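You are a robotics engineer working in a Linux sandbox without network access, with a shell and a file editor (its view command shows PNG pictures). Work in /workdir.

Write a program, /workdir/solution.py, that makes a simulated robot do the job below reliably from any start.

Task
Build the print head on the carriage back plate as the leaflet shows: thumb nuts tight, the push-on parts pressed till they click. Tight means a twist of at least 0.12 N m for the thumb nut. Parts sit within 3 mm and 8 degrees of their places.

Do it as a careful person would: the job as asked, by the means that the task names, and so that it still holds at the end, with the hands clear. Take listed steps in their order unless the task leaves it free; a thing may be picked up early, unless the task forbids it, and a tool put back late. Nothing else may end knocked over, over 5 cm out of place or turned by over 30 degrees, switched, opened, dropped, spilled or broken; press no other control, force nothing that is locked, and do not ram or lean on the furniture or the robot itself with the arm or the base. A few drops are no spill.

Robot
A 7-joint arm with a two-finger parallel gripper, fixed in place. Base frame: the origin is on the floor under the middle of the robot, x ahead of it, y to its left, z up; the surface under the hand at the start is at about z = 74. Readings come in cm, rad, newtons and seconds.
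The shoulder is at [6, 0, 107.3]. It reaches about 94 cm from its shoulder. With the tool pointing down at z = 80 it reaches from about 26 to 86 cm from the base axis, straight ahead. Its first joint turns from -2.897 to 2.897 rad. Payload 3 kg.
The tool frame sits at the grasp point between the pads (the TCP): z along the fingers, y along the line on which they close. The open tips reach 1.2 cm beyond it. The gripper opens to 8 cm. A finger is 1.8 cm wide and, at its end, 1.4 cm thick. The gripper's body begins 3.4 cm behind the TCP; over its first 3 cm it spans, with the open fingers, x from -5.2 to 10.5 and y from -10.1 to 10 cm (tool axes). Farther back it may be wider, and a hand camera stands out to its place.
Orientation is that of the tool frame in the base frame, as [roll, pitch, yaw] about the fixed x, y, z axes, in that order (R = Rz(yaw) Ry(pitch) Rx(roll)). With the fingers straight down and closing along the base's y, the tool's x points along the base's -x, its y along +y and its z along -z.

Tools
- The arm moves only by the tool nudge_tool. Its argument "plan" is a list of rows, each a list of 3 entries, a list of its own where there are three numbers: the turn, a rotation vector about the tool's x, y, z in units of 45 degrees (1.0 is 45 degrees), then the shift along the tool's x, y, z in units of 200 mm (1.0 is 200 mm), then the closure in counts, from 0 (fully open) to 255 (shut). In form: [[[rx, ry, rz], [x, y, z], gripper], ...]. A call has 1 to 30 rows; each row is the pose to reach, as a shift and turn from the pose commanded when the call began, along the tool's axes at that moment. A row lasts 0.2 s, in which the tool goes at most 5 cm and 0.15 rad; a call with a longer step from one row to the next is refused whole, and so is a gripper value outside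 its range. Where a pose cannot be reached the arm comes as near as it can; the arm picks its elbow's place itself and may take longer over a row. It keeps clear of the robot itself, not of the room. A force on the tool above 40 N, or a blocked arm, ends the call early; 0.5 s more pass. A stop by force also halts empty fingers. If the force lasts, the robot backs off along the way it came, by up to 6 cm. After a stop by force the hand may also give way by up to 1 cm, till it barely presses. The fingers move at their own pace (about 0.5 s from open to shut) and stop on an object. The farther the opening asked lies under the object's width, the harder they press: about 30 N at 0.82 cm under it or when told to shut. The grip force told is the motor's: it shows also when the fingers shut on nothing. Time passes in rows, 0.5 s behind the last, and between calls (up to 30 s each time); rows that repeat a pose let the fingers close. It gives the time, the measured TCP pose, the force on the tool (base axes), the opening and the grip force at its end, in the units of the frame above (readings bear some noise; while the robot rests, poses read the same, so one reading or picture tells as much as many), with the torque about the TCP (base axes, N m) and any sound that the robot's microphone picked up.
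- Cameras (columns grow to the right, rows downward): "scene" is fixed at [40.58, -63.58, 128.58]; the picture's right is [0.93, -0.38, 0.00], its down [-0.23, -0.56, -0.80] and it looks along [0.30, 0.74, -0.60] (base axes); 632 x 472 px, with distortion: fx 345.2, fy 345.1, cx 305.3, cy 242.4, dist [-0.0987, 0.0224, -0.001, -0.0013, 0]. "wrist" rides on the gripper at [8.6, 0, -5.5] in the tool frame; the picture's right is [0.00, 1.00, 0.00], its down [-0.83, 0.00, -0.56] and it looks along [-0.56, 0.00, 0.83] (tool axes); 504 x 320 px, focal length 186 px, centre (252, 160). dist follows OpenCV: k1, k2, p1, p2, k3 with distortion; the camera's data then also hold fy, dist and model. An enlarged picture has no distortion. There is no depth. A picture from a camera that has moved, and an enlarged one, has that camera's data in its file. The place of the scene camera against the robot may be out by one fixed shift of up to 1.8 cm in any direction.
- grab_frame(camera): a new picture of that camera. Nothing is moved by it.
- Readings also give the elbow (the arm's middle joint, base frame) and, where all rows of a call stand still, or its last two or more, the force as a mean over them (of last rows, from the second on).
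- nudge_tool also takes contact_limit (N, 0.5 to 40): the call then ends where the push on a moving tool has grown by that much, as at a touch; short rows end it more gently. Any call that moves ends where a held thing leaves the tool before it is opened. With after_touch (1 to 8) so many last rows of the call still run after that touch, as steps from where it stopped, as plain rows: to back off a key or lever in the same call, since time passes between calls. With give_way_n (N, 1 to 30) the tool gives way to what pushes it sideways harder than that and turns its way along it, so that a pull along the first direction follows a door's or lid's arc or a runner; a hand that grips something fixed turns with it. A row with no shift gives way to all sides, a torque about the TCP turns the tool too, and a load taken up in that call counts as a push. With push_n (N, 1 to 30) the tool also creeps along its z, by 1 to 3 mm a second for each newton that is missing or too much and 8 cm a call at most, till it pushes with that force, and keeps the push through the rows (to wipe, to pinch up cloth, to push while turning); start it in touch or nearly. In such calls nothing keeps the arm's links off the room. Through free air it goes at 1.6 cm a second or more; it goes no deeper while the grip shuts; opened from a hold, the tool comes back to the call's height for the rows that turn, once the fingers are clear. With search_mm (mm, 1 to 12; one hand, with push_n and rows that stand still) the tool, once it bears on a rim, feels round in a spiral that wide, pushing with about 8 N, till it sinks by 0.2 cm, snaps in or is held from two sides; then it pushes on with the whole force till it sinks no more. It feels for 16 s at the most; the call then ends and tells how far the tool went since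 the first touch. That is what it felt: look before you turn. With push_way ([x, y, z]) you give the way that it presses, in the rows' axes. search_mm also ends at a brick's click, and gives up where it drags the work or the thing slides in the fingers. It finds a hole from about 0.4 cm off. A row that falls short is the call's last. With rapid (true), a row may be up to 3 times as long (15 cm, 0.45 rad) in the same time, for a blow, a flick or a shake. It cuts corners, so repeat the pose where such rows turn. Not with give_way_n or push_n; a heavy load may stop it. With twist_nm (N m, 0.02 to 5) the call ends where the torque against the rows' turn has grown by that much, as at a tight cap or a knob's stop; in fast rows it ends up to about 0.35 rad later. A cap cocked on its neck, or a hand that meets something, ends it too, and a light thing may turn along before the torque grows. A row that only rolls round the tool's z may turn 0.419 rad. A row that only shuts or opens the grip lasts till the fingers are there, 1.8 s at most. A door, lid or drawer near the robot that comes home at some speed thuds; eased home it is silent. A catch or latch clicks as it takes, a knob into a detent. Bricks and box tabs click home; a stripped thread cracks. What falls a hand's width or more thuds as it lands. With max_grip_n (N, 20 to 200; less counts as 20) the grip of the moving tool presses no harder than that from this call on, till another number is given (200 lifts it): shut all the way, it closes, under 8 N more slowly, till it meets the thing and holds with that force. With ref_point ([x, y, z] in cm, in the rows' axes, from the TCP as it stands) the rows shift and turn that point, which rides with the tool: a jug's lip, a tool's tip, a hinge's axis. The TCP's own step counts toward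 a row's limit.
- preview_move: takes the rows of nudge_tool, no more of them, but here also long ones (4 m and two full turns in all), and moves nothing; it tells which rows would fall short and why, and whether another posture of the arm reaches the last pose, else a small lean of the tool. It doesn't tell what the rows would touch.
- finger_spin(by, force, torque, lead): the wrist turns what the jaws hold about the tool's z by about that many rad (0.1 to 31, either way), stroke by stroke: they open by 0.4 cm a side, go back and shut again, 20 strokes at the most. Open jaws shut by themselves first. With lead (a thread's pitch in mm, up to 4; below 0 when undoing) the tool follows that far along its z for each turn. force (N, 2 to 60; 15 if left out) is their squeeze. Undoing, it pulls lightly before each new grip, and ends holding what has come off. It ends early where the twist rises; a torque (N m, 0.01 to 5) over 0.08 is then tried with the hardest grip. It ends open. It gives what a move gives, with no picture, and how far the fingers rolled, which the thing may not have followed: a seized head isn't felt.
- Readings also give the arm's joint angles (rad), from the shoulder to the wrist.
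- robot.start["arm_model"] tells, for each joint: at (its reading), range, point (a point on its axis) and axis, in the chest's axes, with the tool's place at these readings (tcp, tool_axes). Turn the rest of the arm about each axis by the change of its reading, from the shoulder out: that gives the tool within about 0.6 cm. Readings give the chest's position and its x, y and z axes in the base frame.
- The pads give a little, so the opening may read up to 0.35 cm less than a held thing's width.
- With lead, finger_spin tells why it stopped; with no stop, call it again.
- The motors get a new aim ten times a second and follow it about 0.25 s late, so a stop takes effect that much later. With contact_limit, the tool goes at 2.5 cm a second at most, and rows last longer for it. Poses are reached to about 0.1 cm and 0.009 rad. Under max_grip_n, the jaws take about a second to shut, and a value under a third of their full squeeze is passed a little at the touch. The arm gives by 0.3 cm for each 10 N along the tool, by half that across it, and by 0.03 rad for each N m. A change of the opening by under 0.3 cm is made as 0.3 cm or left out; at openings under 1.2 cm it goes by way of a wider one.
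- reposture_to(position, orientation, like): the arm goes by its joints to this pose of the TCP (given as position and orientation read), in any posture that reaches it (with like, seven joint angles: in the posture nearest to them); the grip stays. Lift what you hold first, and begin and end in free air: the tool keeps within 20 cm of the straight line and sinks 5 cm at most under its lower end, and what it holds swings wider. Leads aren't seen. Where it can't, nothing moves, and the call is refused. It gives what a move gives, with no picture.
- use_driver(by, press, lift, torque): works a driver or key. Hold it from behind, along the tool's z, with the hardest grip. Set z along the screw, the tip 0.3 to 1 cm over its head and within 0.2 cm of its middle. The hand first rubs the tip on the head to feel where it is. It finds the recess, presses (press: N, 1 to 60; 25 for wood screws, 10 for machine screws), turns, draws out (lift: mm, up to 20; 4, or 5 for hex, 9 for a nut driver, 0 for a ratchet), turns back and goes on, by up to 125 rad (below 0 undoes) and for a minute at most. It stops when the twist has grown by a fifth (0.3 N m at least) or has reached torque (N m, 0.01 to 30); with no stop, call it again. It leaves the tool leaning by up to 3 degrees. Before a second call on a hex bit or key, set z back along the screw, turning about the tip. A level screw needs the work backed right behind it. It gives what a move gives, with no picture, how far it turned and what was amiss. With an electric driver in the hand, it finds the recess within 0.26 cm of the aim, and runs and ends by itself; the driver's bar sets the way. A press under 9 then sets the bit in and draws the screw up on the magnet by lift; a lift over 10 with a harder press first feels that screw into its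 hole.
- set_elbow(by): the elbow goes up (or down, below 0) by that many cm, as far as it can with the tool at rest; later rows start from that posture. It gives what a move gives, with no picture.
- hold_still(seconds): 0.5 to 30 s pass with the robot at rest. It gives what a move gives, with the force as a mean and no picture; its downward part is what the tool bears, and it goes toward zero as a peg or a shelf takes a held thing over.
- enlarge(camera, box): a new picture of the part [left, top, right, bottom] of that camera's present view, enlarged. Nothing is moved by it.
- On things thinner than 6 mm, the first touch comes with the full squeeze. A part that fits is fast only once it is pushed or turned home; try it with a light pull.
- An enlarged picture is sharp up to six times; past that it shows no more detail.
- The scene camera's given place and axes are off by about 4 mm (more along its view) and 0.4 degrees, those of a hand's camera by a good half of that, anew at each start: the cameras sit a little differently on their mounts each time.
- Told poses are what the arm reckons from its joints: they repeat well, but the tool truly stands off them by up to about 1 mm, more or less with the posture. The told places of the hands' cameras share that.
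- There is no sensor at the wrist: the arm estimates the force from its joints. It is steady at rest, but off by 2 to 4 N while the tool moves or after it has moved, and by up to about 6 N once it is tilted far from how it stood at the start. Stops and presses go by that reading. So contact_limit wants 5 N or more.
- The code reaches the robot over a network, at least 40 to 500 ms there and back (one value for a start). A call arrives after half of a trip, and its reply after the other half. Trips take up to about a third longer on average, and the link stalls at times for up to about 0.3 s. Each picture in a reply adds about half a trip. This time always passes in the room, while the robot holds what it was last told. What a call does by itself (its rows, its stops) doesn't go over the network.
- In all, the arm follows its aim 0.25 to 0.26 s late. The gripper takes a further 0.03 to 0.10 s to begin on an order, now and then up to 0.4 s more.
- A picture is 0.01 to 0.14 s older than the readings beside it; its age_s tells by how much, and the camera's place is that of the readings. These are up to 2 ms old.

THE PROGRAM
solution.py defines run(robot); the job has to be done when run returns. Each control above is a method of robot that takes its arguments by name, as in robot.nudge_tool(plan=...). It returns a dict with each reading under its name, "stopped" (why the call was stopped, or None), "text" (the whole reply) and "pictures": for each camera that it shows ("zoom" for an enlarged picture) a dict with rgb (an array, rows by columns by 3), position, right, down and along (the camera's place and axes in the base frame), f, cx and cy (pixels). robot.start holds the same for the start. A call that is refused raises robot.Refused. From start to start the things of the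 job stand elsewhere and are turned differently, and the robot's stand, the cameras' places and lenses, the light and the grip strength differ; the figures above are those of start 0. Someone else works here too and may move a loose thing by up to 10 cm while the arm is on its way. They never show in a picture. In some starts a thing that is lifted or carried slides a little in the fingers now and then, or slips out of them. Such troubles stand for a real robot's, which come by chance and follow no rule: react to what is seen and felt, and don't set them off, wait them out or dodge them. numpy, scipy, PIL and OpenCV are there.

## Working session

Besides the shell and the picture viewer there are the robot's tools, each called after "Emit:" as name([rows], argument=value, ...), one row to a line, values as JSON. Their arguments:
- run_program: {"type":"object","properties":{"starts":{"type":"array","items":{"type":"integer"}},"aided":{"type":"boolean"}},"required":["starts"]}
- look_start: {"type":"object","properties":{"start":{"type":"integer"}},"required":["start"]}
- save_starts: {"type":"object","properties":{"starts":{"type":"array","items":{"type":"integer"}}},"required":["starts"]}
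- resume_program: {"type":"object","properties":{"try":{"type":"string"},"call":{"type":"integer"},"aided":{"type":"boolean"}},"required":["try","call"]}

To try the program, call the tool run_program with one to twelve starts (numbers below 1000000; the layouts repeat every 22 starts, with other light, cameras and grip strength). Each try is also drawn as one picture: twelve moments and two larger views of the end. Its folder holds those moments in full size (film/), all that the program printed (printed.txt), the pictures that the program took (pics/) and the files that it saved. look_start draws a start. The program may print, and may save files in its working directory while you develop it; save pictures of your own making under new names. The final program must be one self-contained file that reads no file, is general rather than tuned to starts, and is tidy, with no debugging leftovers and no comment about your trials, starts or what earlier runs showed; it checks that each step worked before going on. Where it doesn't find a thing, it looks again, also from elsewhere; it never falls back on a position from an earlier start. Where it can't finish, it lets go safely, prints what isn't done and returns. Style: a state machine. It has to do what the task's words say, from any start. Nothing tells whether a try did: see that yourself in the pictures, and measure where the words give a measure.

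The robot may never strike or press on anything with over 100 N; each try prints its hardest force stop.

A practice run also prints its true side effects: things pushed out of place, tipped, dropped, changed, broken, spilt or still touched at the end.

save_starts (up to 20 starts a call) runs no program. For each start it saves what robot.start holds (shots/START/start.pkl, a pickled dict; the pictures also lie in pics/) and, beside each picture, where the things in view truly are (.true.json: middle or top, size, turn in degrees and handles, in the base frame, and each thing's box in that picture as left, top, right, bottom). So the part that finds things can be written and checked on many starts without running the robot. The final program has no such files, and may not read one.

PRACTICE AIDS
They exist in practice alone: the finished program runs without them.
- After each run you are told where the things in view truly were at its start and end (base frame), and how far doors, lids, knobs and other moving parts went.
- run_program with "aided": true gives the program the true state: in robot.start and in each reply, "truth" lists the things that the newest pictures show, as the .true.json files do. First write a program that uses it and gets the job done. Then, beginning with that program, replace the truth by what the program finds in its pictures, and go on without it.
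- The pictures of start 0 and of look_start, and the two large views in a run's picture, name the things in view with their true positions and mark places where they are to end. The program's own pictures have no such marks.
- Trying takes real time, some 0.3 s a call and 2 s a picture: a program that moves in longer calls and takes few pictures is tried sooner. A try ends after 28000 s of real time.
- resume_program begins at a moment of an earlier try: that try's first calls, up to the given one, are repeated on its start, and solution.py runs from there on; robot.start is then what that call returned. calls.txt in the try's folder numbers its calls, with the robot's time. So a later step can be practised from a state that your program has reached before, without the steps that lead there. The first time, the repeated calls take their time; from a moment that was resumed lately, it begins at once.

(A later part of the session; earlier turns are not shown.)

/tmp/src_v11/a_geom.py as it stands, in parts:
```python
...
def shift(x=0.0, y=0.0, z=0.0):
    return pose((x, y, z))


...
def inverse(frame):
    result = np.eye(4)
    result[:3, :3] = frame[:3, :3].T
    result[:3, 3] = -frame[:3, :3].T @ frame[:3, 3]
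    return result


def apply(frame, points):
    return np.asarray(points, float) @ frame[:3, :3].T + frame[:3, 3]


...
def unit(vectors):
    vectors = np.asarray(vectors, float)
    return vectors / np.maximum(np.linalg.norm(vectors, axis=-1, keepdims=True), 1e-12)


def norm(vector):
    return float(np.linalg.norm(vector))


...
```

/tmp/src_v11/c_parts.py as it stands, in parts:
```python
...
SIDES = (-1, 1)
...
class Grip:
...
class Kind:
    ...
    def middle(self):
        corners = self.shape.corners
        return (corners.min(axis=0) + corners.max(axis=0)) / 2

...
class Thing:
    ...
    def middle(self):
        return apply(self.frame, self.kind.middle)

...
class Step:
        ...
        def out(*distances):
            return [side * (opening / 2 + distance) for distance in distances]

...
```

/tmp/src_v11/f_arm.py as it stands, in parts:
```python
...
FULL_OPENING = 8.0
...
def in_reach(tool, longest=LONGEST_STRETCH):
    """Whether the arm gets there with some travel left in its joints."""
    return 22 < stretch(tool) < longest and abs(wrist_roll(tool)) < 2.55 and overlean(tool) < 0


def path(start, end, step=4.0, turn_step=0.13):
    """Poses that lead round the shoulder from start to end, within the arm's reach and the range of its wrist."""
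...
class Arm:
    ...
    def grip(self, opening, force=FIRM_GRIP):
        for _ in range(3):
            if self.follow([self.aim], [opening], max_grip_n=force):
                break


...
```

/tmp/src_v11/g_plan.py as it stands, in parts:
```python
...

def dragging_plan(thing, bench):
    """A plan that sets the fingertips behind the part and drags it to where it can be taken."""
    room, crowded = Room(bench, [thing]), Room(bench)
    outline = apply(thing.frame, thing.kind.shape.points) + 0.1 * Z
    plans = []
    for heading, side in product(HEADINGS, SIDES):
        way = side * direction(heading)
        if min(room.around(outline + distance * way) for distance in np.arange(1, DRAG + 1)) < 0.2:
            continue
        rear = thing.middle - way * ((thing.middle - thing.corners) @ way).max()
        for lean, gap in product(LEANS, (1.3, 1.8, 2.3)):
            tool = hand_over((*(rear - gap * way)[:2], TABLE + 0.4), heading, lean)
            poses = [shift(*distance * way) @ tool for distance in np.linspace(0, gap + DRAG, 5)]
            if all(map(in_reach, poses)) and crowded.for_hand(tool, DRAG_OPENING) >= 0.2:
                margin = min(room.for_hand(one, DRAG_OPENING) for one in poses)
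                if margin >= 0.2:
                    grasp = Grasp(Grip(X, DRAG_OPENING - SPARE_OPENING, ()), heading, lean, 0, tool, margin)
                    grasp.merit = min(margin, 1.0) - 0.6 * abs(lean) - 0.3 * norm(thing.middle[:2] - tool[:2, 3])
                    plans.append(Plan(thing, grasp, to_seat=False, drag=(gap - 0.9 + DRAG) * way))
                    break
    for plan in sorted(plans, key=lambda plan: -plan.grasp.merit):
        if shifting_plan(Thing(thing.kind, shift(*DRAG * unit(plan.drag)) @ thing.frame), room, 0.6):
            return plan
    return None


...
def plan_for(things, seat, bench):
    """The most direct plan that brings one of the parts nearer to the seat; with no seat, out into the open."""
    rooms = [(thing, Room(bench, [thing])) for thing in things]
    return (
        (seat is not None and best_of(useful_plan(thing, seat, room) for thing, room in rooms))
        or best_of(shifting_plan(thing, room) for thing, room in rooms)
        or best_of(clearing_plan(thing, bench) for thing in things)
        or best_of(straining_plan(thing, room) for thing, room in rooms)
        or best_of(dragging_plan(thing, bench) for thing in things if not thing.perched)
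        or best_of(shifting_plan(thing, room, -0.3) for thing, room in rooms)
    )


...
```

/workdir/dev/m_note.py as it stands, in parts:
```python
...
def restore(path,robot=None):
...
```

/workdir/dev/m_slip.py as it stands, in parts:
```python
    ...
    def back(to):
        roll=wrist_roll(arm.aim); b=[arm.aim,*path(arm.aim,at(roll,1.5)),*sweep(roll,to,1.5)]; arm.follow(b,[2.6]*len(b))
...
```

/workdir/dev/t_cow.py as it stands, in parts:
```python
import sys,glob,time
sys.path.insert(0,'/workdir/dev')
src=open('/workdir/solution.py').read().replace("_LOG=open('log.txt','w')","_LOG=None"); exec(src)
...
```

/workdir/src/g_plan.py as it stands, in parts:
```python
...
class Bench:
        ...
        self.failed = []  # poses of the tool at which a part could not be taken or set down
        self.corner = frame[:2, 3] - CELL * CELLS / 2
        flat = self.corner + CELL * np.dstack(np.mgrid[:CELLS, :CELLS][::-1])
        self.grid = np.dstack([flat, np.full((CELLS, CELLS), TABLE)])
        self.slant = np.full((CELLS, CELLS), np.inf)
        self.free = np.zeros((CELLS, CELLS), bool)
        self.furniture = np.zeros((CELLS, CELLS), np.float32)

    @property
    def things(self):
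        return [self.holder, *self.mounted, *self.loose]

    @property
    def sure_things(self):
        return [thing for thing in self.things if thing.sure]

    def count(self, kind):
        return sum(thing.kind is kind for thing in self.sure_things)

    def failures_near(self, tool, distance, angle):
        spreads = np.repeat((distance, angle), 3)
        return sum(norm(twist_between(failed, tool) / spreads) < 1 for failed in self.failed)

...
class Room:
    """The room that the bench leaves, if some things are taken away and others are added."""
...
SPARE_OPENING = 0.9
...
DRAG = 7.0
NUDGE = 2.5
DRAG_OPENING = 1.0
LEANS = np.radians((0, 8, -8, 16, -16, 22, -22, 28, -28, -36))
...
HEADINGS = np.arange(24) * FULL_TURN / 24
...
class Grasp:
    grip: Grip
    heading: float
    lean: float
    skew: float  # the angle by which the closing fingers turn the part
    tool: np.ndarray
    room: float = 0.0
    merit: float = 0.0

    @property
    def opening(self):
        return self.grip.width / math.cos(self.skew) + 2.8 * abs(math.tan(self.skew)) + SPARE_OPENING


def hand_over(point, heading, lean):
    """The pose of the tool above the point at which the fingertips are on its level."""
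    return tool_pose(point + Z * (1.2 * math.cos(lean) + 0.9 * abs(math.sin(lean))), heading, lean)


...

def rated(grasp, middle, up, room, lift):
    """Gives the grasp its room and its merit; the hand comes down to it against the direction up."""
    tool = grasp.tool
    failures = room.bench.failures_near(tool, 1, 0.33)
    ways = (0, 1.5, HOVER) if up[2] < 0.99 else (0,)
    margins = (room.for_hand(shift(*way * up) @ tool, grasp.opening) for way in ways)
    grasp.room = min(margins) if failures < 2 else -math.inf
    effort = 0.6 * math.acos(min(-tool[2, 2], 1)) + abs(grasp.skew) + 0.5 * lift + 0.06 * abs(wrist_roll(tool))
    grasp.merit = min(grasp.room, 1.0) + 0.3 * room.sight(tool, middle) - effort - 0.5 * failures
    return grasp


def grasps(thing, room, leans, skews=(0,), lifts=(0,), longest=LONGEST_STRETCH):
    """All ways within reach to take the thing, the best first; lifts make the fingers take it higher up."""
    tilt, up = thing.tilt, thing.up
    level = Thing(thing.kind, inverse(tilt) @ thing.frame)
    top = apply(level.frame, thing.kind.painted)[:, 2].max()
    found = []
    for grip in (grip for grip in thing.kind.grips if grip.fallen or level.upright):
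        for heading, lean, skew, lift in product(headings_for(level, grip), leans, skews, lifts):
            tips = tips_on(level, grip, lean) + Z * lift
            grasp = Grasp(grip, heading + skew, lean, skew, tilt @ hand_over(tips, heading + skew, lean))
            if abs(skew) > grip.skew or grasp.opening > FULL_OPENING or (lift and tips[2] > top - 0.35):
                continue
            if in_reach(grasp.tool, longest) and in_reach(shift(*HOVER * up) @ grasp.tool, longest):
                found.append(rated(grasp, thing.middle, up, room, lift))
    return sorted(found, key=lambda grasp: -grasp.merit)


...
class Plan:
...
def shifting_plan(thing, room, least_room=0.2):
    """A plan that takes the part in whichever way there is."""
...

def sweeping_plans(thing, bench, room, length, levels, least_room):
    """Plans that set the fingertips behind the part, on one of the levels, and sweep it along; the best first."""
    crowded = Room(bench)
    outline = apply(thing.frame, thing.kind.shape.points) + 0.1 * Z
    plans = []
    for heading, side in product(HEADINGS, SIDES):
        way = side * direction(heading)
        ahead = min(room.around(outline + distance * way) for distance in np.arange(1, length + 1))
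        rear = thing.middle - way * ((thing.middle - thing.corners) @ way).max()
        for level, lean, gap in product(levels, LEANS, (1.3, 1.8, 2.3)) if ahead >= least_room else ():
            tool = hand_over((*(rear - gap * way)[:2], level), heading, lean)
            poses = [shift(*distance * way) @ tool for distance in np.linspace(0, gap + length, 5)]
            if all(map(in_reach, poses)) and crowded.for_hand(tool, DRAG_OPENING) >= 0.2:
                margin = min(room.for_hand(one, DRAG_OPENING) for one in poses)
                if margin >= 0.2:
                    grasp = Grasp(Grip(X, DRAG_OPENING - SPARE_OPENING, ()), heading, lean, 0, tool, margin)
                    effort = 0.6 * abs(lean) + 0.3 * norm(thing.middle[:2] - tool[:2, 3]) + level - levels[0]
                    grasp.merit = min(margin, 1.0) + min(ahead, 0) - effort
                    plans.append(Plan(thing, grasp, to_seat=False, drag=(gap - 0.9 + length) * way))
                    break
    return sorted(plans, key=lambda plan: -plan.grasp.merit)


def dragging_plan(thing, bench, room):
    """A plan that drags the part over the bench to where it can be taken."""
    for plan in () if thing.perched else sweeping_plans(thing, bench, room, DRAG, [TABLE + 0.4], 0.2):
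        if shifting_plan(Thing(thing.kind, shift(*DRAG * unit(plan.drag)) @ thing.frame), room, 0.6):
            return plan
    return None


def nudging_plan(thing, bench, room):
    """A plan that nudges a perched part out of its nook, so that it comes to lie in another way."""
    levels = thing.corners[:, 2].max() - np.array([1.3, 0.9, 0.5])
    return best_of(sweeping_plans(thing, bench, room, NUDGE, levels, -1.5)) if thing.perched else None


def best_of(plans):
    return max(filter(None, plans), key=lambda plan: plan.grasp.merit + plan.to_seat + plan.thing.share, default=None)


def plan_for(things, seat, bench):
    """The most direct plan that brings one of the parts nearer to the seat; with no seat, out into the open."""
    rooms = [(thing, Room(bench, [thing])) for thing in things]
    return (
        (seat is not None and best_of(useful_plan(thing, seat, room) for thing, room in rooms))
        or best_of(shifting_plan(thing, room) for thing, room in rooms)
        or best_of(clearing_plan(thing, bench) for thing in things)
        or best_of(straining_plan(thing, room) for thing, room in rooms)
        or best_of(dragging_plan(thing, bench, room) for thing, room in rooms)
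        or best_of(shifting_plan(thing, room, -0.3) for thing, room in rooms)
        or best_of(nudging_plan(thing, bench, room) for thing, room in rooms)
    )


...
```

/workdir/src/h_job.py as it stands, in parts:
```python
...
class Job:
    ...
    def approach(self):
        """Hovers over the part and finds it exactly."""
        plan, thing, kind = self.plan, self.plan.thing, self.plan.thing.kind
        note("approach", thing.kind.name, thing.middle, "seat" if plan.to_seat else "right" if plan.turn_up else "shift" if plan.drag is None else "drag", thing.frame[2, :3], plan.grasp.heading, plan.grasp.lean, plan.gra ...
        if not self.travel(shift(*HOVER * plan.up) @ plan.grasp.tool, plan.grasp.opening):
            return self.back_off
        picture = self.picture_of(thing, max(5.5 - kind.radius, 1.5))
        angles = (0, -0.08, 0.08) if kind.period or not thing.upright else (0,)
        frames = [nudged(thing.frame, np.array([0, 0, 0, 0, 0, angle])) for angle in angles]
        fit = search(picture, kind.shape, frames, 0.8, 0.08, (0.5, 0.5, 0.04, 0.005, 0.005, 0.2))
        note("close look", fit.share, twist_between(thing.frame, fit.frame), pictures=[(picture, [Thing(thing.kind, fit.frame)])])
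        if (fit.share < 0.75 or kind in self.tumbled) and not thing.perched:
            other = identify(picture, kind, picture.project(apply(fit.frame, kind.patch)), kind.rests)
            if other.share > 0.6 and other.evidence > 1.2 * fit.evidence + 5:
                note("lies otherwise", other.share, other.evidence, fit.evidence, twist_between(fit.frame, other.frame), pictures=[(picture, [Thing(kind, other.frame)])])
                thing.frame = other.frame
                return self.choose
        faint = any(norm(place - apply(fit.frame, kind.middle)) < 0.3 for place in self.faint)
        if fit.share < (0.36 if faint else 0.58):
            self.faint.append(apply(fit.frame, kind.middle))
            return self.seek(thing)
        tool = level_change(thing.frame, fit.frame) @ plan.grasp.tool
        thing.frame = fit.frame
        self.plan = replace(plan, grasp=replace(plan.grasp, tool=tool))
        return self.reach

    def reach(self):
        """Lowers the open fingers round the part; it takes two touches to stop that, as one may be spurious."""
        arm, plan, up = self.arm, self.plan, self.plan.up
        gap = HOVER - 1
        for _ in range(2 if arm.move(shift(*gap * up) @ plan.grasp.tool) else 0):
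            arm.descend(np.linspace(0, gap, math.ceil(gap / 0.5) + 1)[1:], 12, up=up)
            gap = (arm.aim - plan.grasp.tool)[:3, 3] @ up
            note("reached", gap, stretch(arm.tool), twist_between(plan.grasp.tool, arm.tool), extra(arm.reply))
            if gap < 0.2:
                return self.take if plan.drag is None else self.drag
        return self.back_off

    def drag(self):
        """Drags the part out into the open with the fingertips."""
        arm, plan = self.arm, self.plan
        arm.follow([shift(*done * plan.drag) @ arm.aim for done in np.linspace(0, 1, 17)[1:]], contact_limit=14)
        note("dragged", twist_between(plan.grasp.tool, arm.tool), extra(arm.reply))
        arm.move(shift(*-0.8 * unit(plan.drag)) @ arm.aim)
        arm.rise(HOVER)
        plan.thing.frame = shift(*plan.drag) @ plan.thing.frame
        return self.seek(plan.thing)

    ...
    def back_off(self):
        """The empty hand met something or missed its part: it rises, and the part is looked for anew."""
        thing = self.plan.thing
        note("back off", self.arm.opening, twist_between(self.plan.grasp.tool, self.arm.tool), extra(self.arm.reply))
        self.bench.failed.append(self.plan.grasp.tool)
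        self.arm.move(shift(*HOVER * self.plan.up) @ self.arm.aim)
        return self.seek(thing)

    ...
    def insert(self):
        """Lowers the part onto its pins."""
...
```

View /tmp/m228.png

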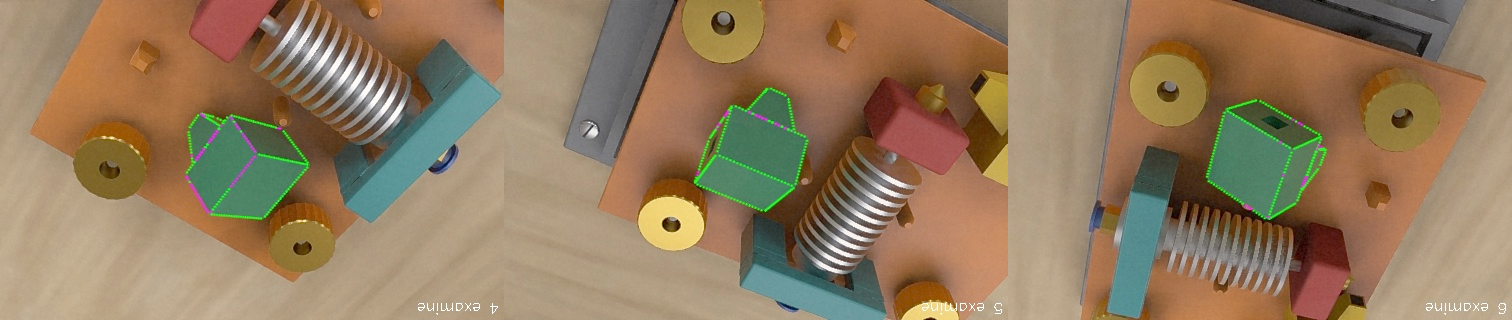

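```bash
cd /workdir && grep -n -A8 "def points\|def surface" src/*.py | head -40 && cp /tmp/src_v11/g_plan.py /tmp/g_old.py && cat > /tmp/e4.py <<'EOF'
import sys; sys.path.insert(0,'/workdir/dev'); from ed import *
old=open('/tmp/g_old.py').read()
drag=old[old.index('def dragging_plan(thing, bench):'):old.index('def best_of(plans):')]
drag=drag.replace('heading, lean, 0, tool, margin)','heading, lean, 0, tool, Z, margin)')
between('g','def sweeping_plans(','def best_of(plans):',drag+'''def pinching_plan(thing, room):
    """A plan that takes a part which lies askew from straight above, by any two points that face each other."""
    points = apply(thing.frame, thing.kind.shape.points)
    plans = []
    for heading, depth, aside in product(HEADINGS, np.arange(0.5, 2.1, 0.25), (-0.6, -0.3, 0, 0.3, 0.6)):
        tool = hand_over((*thing.middle[:2], points[:, 2].max() - depth), heading, 0) @ shift(x=aside)
        between = apply(inverse(tool), points)
        between = between[(np.abs(between[:, 0]) < 0.9) & (between[:, 2] < 1.2)]
        if len(between):
            spans = [side * between[:, 1] for side in SIDES]
            left, right = (between[reach > reach.max() - 0.05].mean(axis=0) for reach in spans)
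            askew, width = norm((right - left)[::2]), right[1] - left[1]
            if askew < 0.25 * width and min(left[2], right[2]) < 0.95 and width < FULL_OPENING - SPARE_OPENING:
                grasp = Grasp(Grip(Y, width, ()), heading, 0, 0, tool @ shift(y=left[1] + width / 2), Z)
                if in_reach(grasp.tool) and rated(grasp, thing.middle, room, askew + abs(aside)).room >= 0:
                    plans.append(Plan(thing, grasp, to_seat=False))
    return best_of(plans)


''')
sub('g','''        or best_of(dragging_plan(thing, bench, room) for thing, room in rooms)
        or best_of(shifting_plan(thing, room, -0.3) for thing, room in rooms)
        or best_of(nudging_plan(thing, bench, room) for thing, room in rooms)
''','''        or best_of(dragging_plan(thing, bench) for thing in things if not thing.perched)
        or best_of(pinching_plan(thing, room) for thing, room in rooms)
        or best_of(shifting_plan(thing, room, -0.3) for thing, room in rooms)
''')
sub('g','NUDGE = 2.5\n','')
sub('g','''

    @property
    def up(self):
        """The direction from which the hand comes."""
        return self.thing.up if self.drag is None else Z
''','\n')
sub('g','''    tool: np.ndarray
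    room: float = 0.0
''','''    tool: np.ndarray
    up: np.ndarray  # the direction from which the hand comes
    room: float = 0.0
''')
sub('g','''def rated(grasp, middle, up, room, lift):
    """Gives the grasp its room and its merit; the hand comes down to it against the direction up."""
    tool = grasp.tool
''','''def rated(grasp, middle, room, offset):
    """Gives the grasp its room and its merit; the offset tells how far it is from the best place on the part."""
    tool, up = grasp.tool, grasp.up
''')
sub('g','+ 0.5 * lift + 0.06','+ 0.5 * offset + 0.06')
sub('g','tilt @ hand_over(tips, heading + skew, lean))','tilt @ hand_over(tips, heading + skew, lean), up)')
sub('g','rated(grasp, thing.middle, up, room, lift)','rated(grasp, thing.middle, room, lift)')
sub('h','HOVER * plan.up','HOVER * plan.grasp.up')
sub('h','self.plan, self.plan.up','self.plan, self.plan.grasp.up')
sub('h','HOVER * self.plan.up','HOVER * self.plan.grasp.up')
sub('h','plan.thing.frame = shift(*plan.drag) @ plan.thing.frame','plan.thing.frame = shift(*DRAG * unit(plan.drag)) @ plan.thing.frame')
EOF
python3 /tmp/e4.py && python3 dev/build.py abcdefgh dev/m_note.py && cat > /tmp/t228.py <<'EOF'
import sys; sys.path.insert(0,'/workdir/dev'); from t_rel import *
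import time
for st in ('044_start228/state491','049_start228/state510','049_start228/state541'):
    j=restore(f'/workdir/runs/{st}.z'); b=j.bench
    th=[t for t in b.loose if t.kind.name=='green duct'][0]; t=time.time()
    p=pinching_plan(th,Room(b,[th])); B=inverse(b.back.frame)
    print(apply(B,th.middle), p and (round(p.grasp.merit,2),p.grasp.room,p.grasp.grip.width,apply(B@p.grasp.tool,(0,0,1.2)),(B@p.grasp.tool)[:3,1]),time.time()-t)
EOF
python3 /tmp/t228.py
```

```text
src/c_parts.py:359:def surface(lower, upper, step):
src/c_parts.py-360-    """Points on the faces of a solid that lies between two rectangles."""
src/c_parts.py-361-    counts = [max(2, math.ceil(norm(corner - lower[0]) / step) + 1) for corner in (lower[1], lower[3], upper[0])]
src/c_parts.py-362-    weights = np.stack(np.meshgrid(*(np.linspace(0, 1, count) for count in counts)), axis=-1).reshape(-1, 3)
src/c_parts.py-363-    first, second, up = weights[((weights == 0) | (weights == 1)).any(axis=1)].T[..., None]
src/c_parts.py-364-    low, high = (end[0] + first * (end[1] - end[0]) + second * (end[3] - end[0]) for end in (lower, upper))
src/c_parts.py-365-    return low + up * (high - low)
src/c_parts.py-366-
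src/c_parts.py-367-
2592 lines
[ 3.37 -1.22  4.81] None 0.12265372276306152
[3.37 0.35 4.9 ] None 0.1117098331451416
[3.36 0.89 4.9 ] None 0.10809922218322754
```

```bash
cd /workdir && grep -n "points" src/b_shape.py | head; cat > /tmp/t228b.py <<'EOF'
import sys; sys.path.insert(0,'/workdir/dev'); from t_rel import *
for st in ('044_start228/state491','049_start228/state510'):
    j=restore(f'/workdir/runs/{st}.z'); b=j.bench
    thing=[t for t in b.loose if t.kind.name=='green duct'][0]; room=Room(b,[thing]); B=inverse(b.back.frame)
    points = apply(thing.frame, thing.kind.shape.points); out=[]
    for heading, depth, aside in product(HEADINGS[:12], np.arange(0.5, 2.1, 0.25), (-0.6, -0.3, 0, 0.3, 0.6)):
        tool = hand_over((*thing.middle[:2], points[:, 2].max() - depth), heading, 0) @ shift(x=aside)
        between = apply(inverse(tool), points)
        between = between[(np.abs(between[:, 0]) < 0.9) & (between[:, 2] < 1.2)]
        if len(between):
            spans = [side * between[:, 1] for side in SIDES]
            left, right = (between[reach > reach.max() - 0.05].mean(axis=0) for reach in spans)
            askew, width = norm((right - left)[::2]), right[1] - left[1]
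            grasp = Grasp(Grip(Y, width, ()), heading, 0, 0, tool @ shift(y=left[1] + width / 2), Z)
            r=rated(grasp, thing.middle, room, 0).room
            if askew<.45*width: out.append((round(r,2),round(askew/width,2),round(width,2),depth,aside,left,right,(B@grasp.tool)[:2,1],apply(B@grasp.tool,(0,0,1.2))))
    for o in sorted(out,key=lambda o:-o[0])[:14]: print(*o)
    print()
EOF
python3 /tmp/t228b.py
```

```text
13:        self.points = np.zeros((0, 3))
16:    def _add_edge(self, points, tangents):
17:        self.points = np.vstack([self.points, points])
18:        self.tangents = np.vstack([self.tangents, np.broadcast_to(tangents, points.shape)])
86:        points, tangents = [self.points], [self.tangents]
96:                    points.append(self._along(foot, head))
97:                    tangents.append(np.broadcast_to(unit(head - foot), points[-1].shape))
98:        return np.vstack(points), np.vstack(tangents)
100:    def hides(self, points, eye, margin=-0.015):
101:        """Which of the points are out of sight from the eye."""
1.4 0.02 0.95 0.5 0.3 [ 0.82 -0.45  1.16] [0.8  0.5  1.17] [ 0. -1.] [ 3.67 -1.24  5.99]
1.4 0.02 0.95 0.5 0.6 [ 0.52 -0.45  1.16] [0.5  0.5  1.17] [ 0. -1.] [ 3.97 -1.24  5.99]
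1.4 0.03 1.5 0.75 0.6 [ 0.52 -0.83  1.19] [0.49 0.67 1.15] [ 0. -1.] [ 3.97 -1.13  5.74]
1.0 0.25 1.46 0.75 0.6 [ 0.27 -1.1   1.19] [0.63 0.36 1.15] [-0.26 -0.97] [ 4.05 -1.02  5.74]
1.0 0.25 1.92 1.0 0.6 [ 0.19 -1.4   1.16] [0.67 0.52 1.13] [-0.26 -0.97] [ 4.07 -0.95  5.49]
1.0 0.03 1.5 0.75 0.3 [ 0.82 -0.83  1.19] [0.79 0.67 1.15] [ 0. -1.] [ 3.67 -1.13  5.74]
1.0 0.03 1.98 1.0 0.3 [ 0.83 -1.15  1.16] [0.79 0.83 1.13] [ 0. -1.] [ 3.67 -1.06  5.49]
1.0 0.03 1.98 1.0 0.6 [ 0.53 -1.15  1.16] [0.49 0.83 1.13] [ 0. -1.] [ 3.97 -1.06  5.49]
1.0 0.29 0.91 0.5 0.3 [ 0.89 -0.14  1.16] [0.63 0.77 1.17] [ 0.26 -0.97] [ 3.75 -1.44  5.99]
1.0 0.29 0.91 0.5 0.6 [ 0.59 -0.14  1.16] [0.33 0.77 1.17] [ 0.26 -0.97] [ 4.03 -1.36  5.99]
1.0 0.37 1.07 0.75 0.3 [ 0.89 -0.14  0.91] [0.58 0.93 1.15] [ 0.26 -0.97] [ 3.77 -1.52  5.74]
1.0 0.29 1.44 0.75 0.6 [ 0.7  -0.52  1.19] [0.28 0.93 1.15] [ 0.26 -0.97] [ 4.01 -1.26  5.74]
1.0 0.29 1.9 1.0 0.6 [ 0.79 -0.81  1.16] [0.24 1.08 1.13] [ 0.26 -0.97] [ 3.99 -1.19  5.49]
0.6 0.05 1.03 0.5 -0.6 [-0.48 -0.57  1.2 ] [-0.5   0.46  1.16] [ 0. -1.] [ 2.77 -1.16  5.99]

1.0 0.28 1.45 0.75 0.6 [ 0.23 -1.13  1.18] [0.63 0.32 1.14] [-0.26 -0.97] [4.05 0.59 5.83]
1.0 0.28 1.96 1.0 0.6 [ 0.15 -1.42  1.15] [0.69 0.53 1.19] [-0.26 -0.97] [4.06 0.63 5.58]
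0.6 0.01 0.95 0.5 0.6 [ 0.5  -0.48  1.15] [0.51 0.47 1.16] [ 0. -1.] [3.97 0.36 6.08]
0.6 0.03 1.5 0.75 0.6 [ 0.49 -0.87  1.18] [0.51 0.63 1.14] [ 0. -1.] [3.97 0.47 5.83]
0.6 0.02 2.03 1.0 0.6 [ 0.49 -1.18  1.15] [0.51 0.85 1.19] [ 0. -1.] [3.97 0.52 5.58]
0.6 0.26 0.92 0.5 0.6 [ 0.58 -0.18  1.15] [0.35 0.74 1.16] [ 0.26 -0.97] [4.02 0.24 6.08]
0.4 0.01 0.95 0.5 0.3 [ 0.8  -0.48  1.15] [0.81 0.47 1.16] [ 0. -1.] [3.67 0.36 6.08]
0.4 0.03 1.5 0.75 0.3 [ 0.79 -0.87  1.18] [0.81 0.63 1.14] [ 0. -1.] [3.67 0.47 5.83]
0.4 0.02 2.03 1.0 0.3 [ 0.79 -1.18  1.15] [0.81 0.85 1.19] [ 0. -1.] [3.67 0.52 5.58]
0.4 0.26 0.92 0.5 0.3 [ 0.88 -0.18  1.15] [0.65 0.74 1.16] [ 0.26 -0.97] [3.73 0.16 6.08]
0.4 0.34 1.08 0.75 0.3 [ 0.88 -0.18  0.9 ] [0.61 0.89 1.14] [ 0.26 -0.97] [3.75 0.09 5.83]
0.4 0.26 1.45 0.75 0.6 [ 0.68 -0.56  1.18] [0.31 0.89 1.14] [ 0.26 -0.97] [3.99 0.35 5.83]
0.2 0.45 1.87 0.75 0.6 [-0.44 -1.39  1.18] [-0.86  0.48  0.45] [-0.71 -0.71] [4.11 0.25 5.83]
0.2 0.28 0.91 0.5 -0.3 [-0.89 -0.16  1.15] [-0.63  0.75  1.16] [-0.26 -0.97] [3.   0.14 6.08]
```

```bash
cd /workdir && cp src/g_plan.py /tmp/g_pinch.py && cat > /tmp/e5.py <<'EOF'
import sys; sys.path.insert(0,'/workdir/dev'); from ed import *
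between('g','def pinching_plan(','def best_of(plans):','')
sub('g','        or best_of(pinching_plan(thing, room) for thing, room in rooms)\n','')
sub('g','''def rated(grasp, middle, room, offset):
    """Gives the grasp its room and its merit; the offset tells how far it is from the best place on the part."""
''','''def rated(grasp, middle, room, lift):
    """Gives the grasp its room and its merit."""
''')
sub('g','+ 0.5 * offset + 0.06','+ 0.5 * lift + 0.06')
EOF
python3 /tmp/e5.py && diff -r /tmp/src_v11 src | grep -v '^[0-9]' | cut -c1-150 | grep -v "^---" | head -150; cp -r src /tmp/src_v12; python3 dev/final.py; cat dev/final.py
```

```text
diff -r /tmp/src_v11/e_find.py src/e_find.py
> PLAY = (0.03, 0.03)  # of a picture, to its right and down
< def fit_anyhow(pictures, kind, place, attitude):
<     """The kind's best fit at the place in any pose that is not too far from the attitude of the given frame."""
<     step = min(0.5, 1.2 / kind.radius)
<     turns = [rotvec for rotvec in lattice(step, [5 * step] * 3) if norm(rotvec) < 5.2 * step]
<     reach = 0.15 * kind.radius + 0.3
<     offsets = lattice(reach / 2, [reach] * 3)
> def best_starts(pictures, kind, place, attitudes, reach, step):
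>     """Poses near the place, in any of the attitudes, whose edges match the pictures; the best first."""
>     offsets = lattice(step, [reach] * 3)
>     grid = offsets.reshape(*[round(len(offsets) ** (1 / 3))] * 3, 3)
<     for rotvec in turns:
<         frame = pose(rotvec=rotvec) @ attitude
<         frame = shift(*(place - apply(frame, kind.patch))) @ frame
>     for attitude in attitudes:
>         frame = shift(*(place - apply(attitude, kind.patch))) @ attitude
<             picture.match(kind.shape, back @ frame, offsets @ back[:3, :3].T, 0.4 * reach)
>             picture.match(kind.shape, back @ frame, offsets @ back[:3, :3].T, 0.8 * step)
<         )
<         starts.append((scores.max() - 0.01 * norm(rotvec), shift(*offsets[scores.argmax()]) @ frame))
>         ).reshape(grid.shape[:3])
>         for index in map(tuple, peaks(scores, 4, 0)[:3]):
>             starts.append((scores[index] - 0.01 * angle_between(attitudes[0], frame), shift(*grid[index]) @ frame))
<     starts = sorted(starts, key=lambda start: -start[0])[:20]
<     fits = [fit_pose(pictures, kind.shape, frame, ANYHOW, (14, 11, 8, 6, 4, 3, 2, 2)) for _, frame in starts]
>     return [frame for _, frame in sorted(starts, key=lambda start: -start[0])]
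> 
> 
> def fit_freely(pictures, shape, frame, reach):
>     """Fits a thing in any pose; in the end each picture is given a little play, as its place is not quite true."""
>     frame = fit_pose(pictures, shape, frame, ANYHOW, np.geomspace(reach, 3, 6)).frame
> 
>     def frames_of(state):
>         views = zip(pictures, state[6:].reshape(-1, 2))
>         return [shift(*play) @ inverse(picture.camera) @ nudged(frame, state[:6]) for picture, play in views]
> 
>     spreads = (*ANYHOW, *PLAY * len(pictures))
>     fit = fit_edges([(picture, shape) for picture in pictures], frames_of, spreads, reaches=(4, 3, 2, 2))
>     return replace(fit, frame=nudged(frame, fit.state[:6]))
> 
> 
> def fit_anyhow(pictures, kind, place, attitude):
>     """The kind's best fit at the place in about any attitude; for a round part, also a little off and level."""
>     step = min(0.5, 1.2 / kind.radius)
>     turns = sorted((rotvec for rotvec in lattice(step, [5 * step] * 3) if norm(rotvec) < 5.2 * step), key=norm)
>     reach = 0.15 * kind.radius + 0.3
>     starts = best_starts(pictures, kind, place, [pose(rotvec=one) @ attitude for one in turns], reach, reach / 2)[:20]
>     for rest in () if kind.period else kind.rests:
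>         angles = (0,) if abs(rest[2, 2]) > 0.9 else np.arange(0, FULL_TURN / kind.rolls, 0.35)
>         starts += best_starts(pictures, kind, place, [turn(Z, angle) @ rest for angle in angles], 2.2, 0.2)[:4]
>     fits = [fit_freely(pictures, kind.shape, frame, 14) for frame in starts]
<         other = fit_pose(pictures, kind.shape, fit.frame @ shift(*0.3 * side * axis), ANYHOW, (7, 5, 4, 3, 2, 2))
>         other = fit_freely(pictures, kind.shape, fit.frame @ shift(*0.3 * side * axis), 7)
diff -r /tmp/src_v11/g_plan.py src/g_plan.py
>     def count(self, kind):
>         return sum(thing.kind is kind for thing in self.sure_things)
> 
<         """Whether a part can be where it seems to be: not in the bench, the holder, a loose part or one of its kind."""
>         """Whether a part can be where it seems to be: not in the bench, the holder, another part or the air."""
<         return thing.corners[:, 2].min() > TABLE - 0.4 and not in_holder and not in_other
>         propped = any(thing.distance_to(other) < thing.kind.radius + other.kind.radius for other in self.things)
>         in_air = thing.perched and not propped and thing.kind.radius < 3
>         return thing.corners[:, 2].min() > TABLE - 0.4 and not (in_holder or in_other or in_air)
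> 
>     def heights_near(self, point):
>         row, column = self.cells(point)
>         return self.heights()[max(row - 10, 0) : row + 11, max(column - 10, 0) : column + 11]
<         row, column = self.cells(point)
<         near = self.heights()[max(row - 10, 0) : row + 11, max(column - 10, 0) : column + 11]
<         return near.min() < WALL + 5 * self.free[row, column] and point[2] - TABLE < near.max() + 3
>         near = self.heights_near(point)
>         return near.min() < WALL + 5 * self.free[self.cells(point)] and point[2] - TABLE < near.max() + 3
> 
>     def beneath(self, point):
>         """About where something comes to lie that falls from the point."""
>         return np.append(point[:2], TABLE + np.median(self.heights_near(point)))
>     up: np.ndarray  # the direction from which the hand comes
< def rated(grasp, middle, up, room, lift):
<     """Gives the grasp its room and its merit; the hand comes down to it against the direction up."""
<     tool = grasp.tool
> def rated(grasp, middle, room, lift):
>     """Gives the grasp its room and its merit."""
>     tool, up = grasp.tool, grasp.up
<             grasp = Grasp(grip, heading + skew, lean, skew, tilt @ hand_over(tips, heading + skew, lean))
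>             grasp = Grasp(grip, heading + skew, lean, skew, tilt @ hand_over(tips, heading + skew, lean), up)
<                 found.append(rated(grasp, thing.middle, up, room, lift))
>                 found.append(rated(grasp, thing.middle, room, lift))
<                     grasp = Grasp(Grip(X, DRAG_OPENING - SPARE_OPENING, ()), heading, lean, 0, tool, margin)
>                     grasp = Grasp(Grip(X, DRAG_OPENING - SPARE_OPENING, ()), heading, lean, 0, tool, Z, margin)
diff -r /tmp/src_v11/h_job.py src/h_job.py
<         known, azimuth = bench.sure_things, polar(middle)[1]
>         known, azimuth = bench.count(kind), polar(middle)[1]
<             if any(thing.kind is kind and thing not in known for thing in bench.sure_things):
>             if bench.count(kind) > known:
>         if self.sought.perched:
>             places.append(bench.beneath(middle) + Z * kind.middle[2])
<         if not self.travel(shift(*HOVER * thing.up) @ plan.grasp.tool, plan.grasp.opening):
>         if not self.travel(shift(*HOVER * plan.grasp.up) @ plan.grasp.tool, plan.grasp.opening):
<         arm, plan, up = self.arm, self.plan, self.plan.thing.up
>         arm, plan, up = self.arm, self.plan, self.plan.grasp.up
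<         self.arm.move(shift(*HOVER * thing.up) @ self.arm.aim)
>         self.arm.move(shift(*HOVER * self.plan.grasp.up) @ self.arm.aim)
2422 lines
unused ['_', '__init__', '__post_init__']
undefined {'refusal'}
import glob,re,ast,sys
s=''.join(open(f).read() for f in sorted(glob.glob('/workdir/src/*.py')))
s='\n'.join(l for l in s.split('\n') if not re.match(r'\s*(note|checkpoint)\(',l))
for a,b in ((' and not SKIP_NUTS',''),(' or SKIP_NUTS',''),(' or (SKIP_NUTS and step.kind is NUT and self.left < 1)',''),
            ('def run(self, state=None):\n        state = state or self.find_jig','def run(self):\n        state = self.find_jig')):
    assert s.count(a)>=1,a; s=s.replace(a,b)
assert not re.search(r'SKIP_NUTS|note\(|extra\(|checkpoint',s)
tree=ast.parse(s)
out=sys.argv[1] if len(sys.argv)>1 else '/workdir/solution.py'
open(out,'w').write(s if s.endswith('\n') else s+'\n')
L=s.split('\n'); print(len(L),'lines')
for i,l in enumerate(L,1):
    if len(l)>120: print(i,len(l),l.strip())
# names that are bound but never used
import collections
used=collections.Counter(); bound=set()
for n in ast.walk(tree):
    if isinstance(n,ast.Name): (used.update([n.id]) if isinstance(n.ctx,ast.Load) else bound.add(n.id))
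    elif isinstance(n,ast.Attribute): (used.update([n.attr]) if isinstance(n.ctx,ast.Load) else bound.add(n.attr))
    elif isinstance(n,(ast.FunctionDef,ast.ClassDef)): bound.add(n.name)
    elif isinstance(n,ast.alias): bound.add(n.asname or n.name)
print('unused',sorted(b for b in bound if not used[b]))
for f in ast.walk(tree):
    if isinstance(f,ast.FunctionDef):
        lo={n.id for n in ast.walk(f) if isinstance(n,ast.Name) and isinstance(n.ctx,ast.Load)}
        st={n.id for n in ast.walk(f) if isinstance(n,ast.Name) and isinstance(n.ctx,ast.Store)}|{a.arg for a in f.args.args}
        if st-lo-{'_','self'}: print('unused in',f.name,st-lo-{'_','self'})
import builtins
allb=bound|{a.arg for f in ast.walk(tree) if isinstance(f,(ast.FunctionDef,ast.Lambda)) for a in f.args.args+[x for x in (f.args.vararg,f.args.kwarg) if x]}|set(dir(builtins))
print('undefined',{n.id for n in ast.walk(tree) if isinstance(n,ast.Name)}-allb)
```

```bash
cd /workdir && cp solution.py /tmp/solution_v12.py && head -30 solution.py && grep -nE "open\(|note|pickle|truth" solution.py | head
```

```text
"""Builds the print head on the carriage back plate, part by part as the leaflet shows.

Everything is found with the hand camera, by fitting models of the parts to the edges in its pictures. The robot
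finds the back plate and surveys the bench round it. Then, for each step of the leaflet, it takes a part, looks how
that sits in the fingers, lowers it onto its pins, presses or screws it home and looks whether it is on its seat.
A part that lies badly is first set down in the open; one that is gone or has been dropped is looked for anew.

The state machine is the class Job at the end of the file.
"""

import math
from dataclasses import dataclass, replace
from functools import cache, cached_property, lru_cache
from itertools import combinations, product

import cv2
import numpy as np
from scipy import ndimage
from scipy.spatial import ConvexHull
from scipy.spatial.transform import Rotation

# ----------------------------------------------------------------------------------------------
# Rigid poses as 4 x 4 matrices; lengths in cm, angles in rad
# ----------------------------------------------------------------------------------------------

X, Y, Z = np.eye(3)
FULL_TURN = 2 * math.pi


def pose(position=(0, 0, 0), rotvec=(0, 0, 0)):
1435:        """Takes note of where the bench is free; of all pictures, the one from most nearly above counts."""
```

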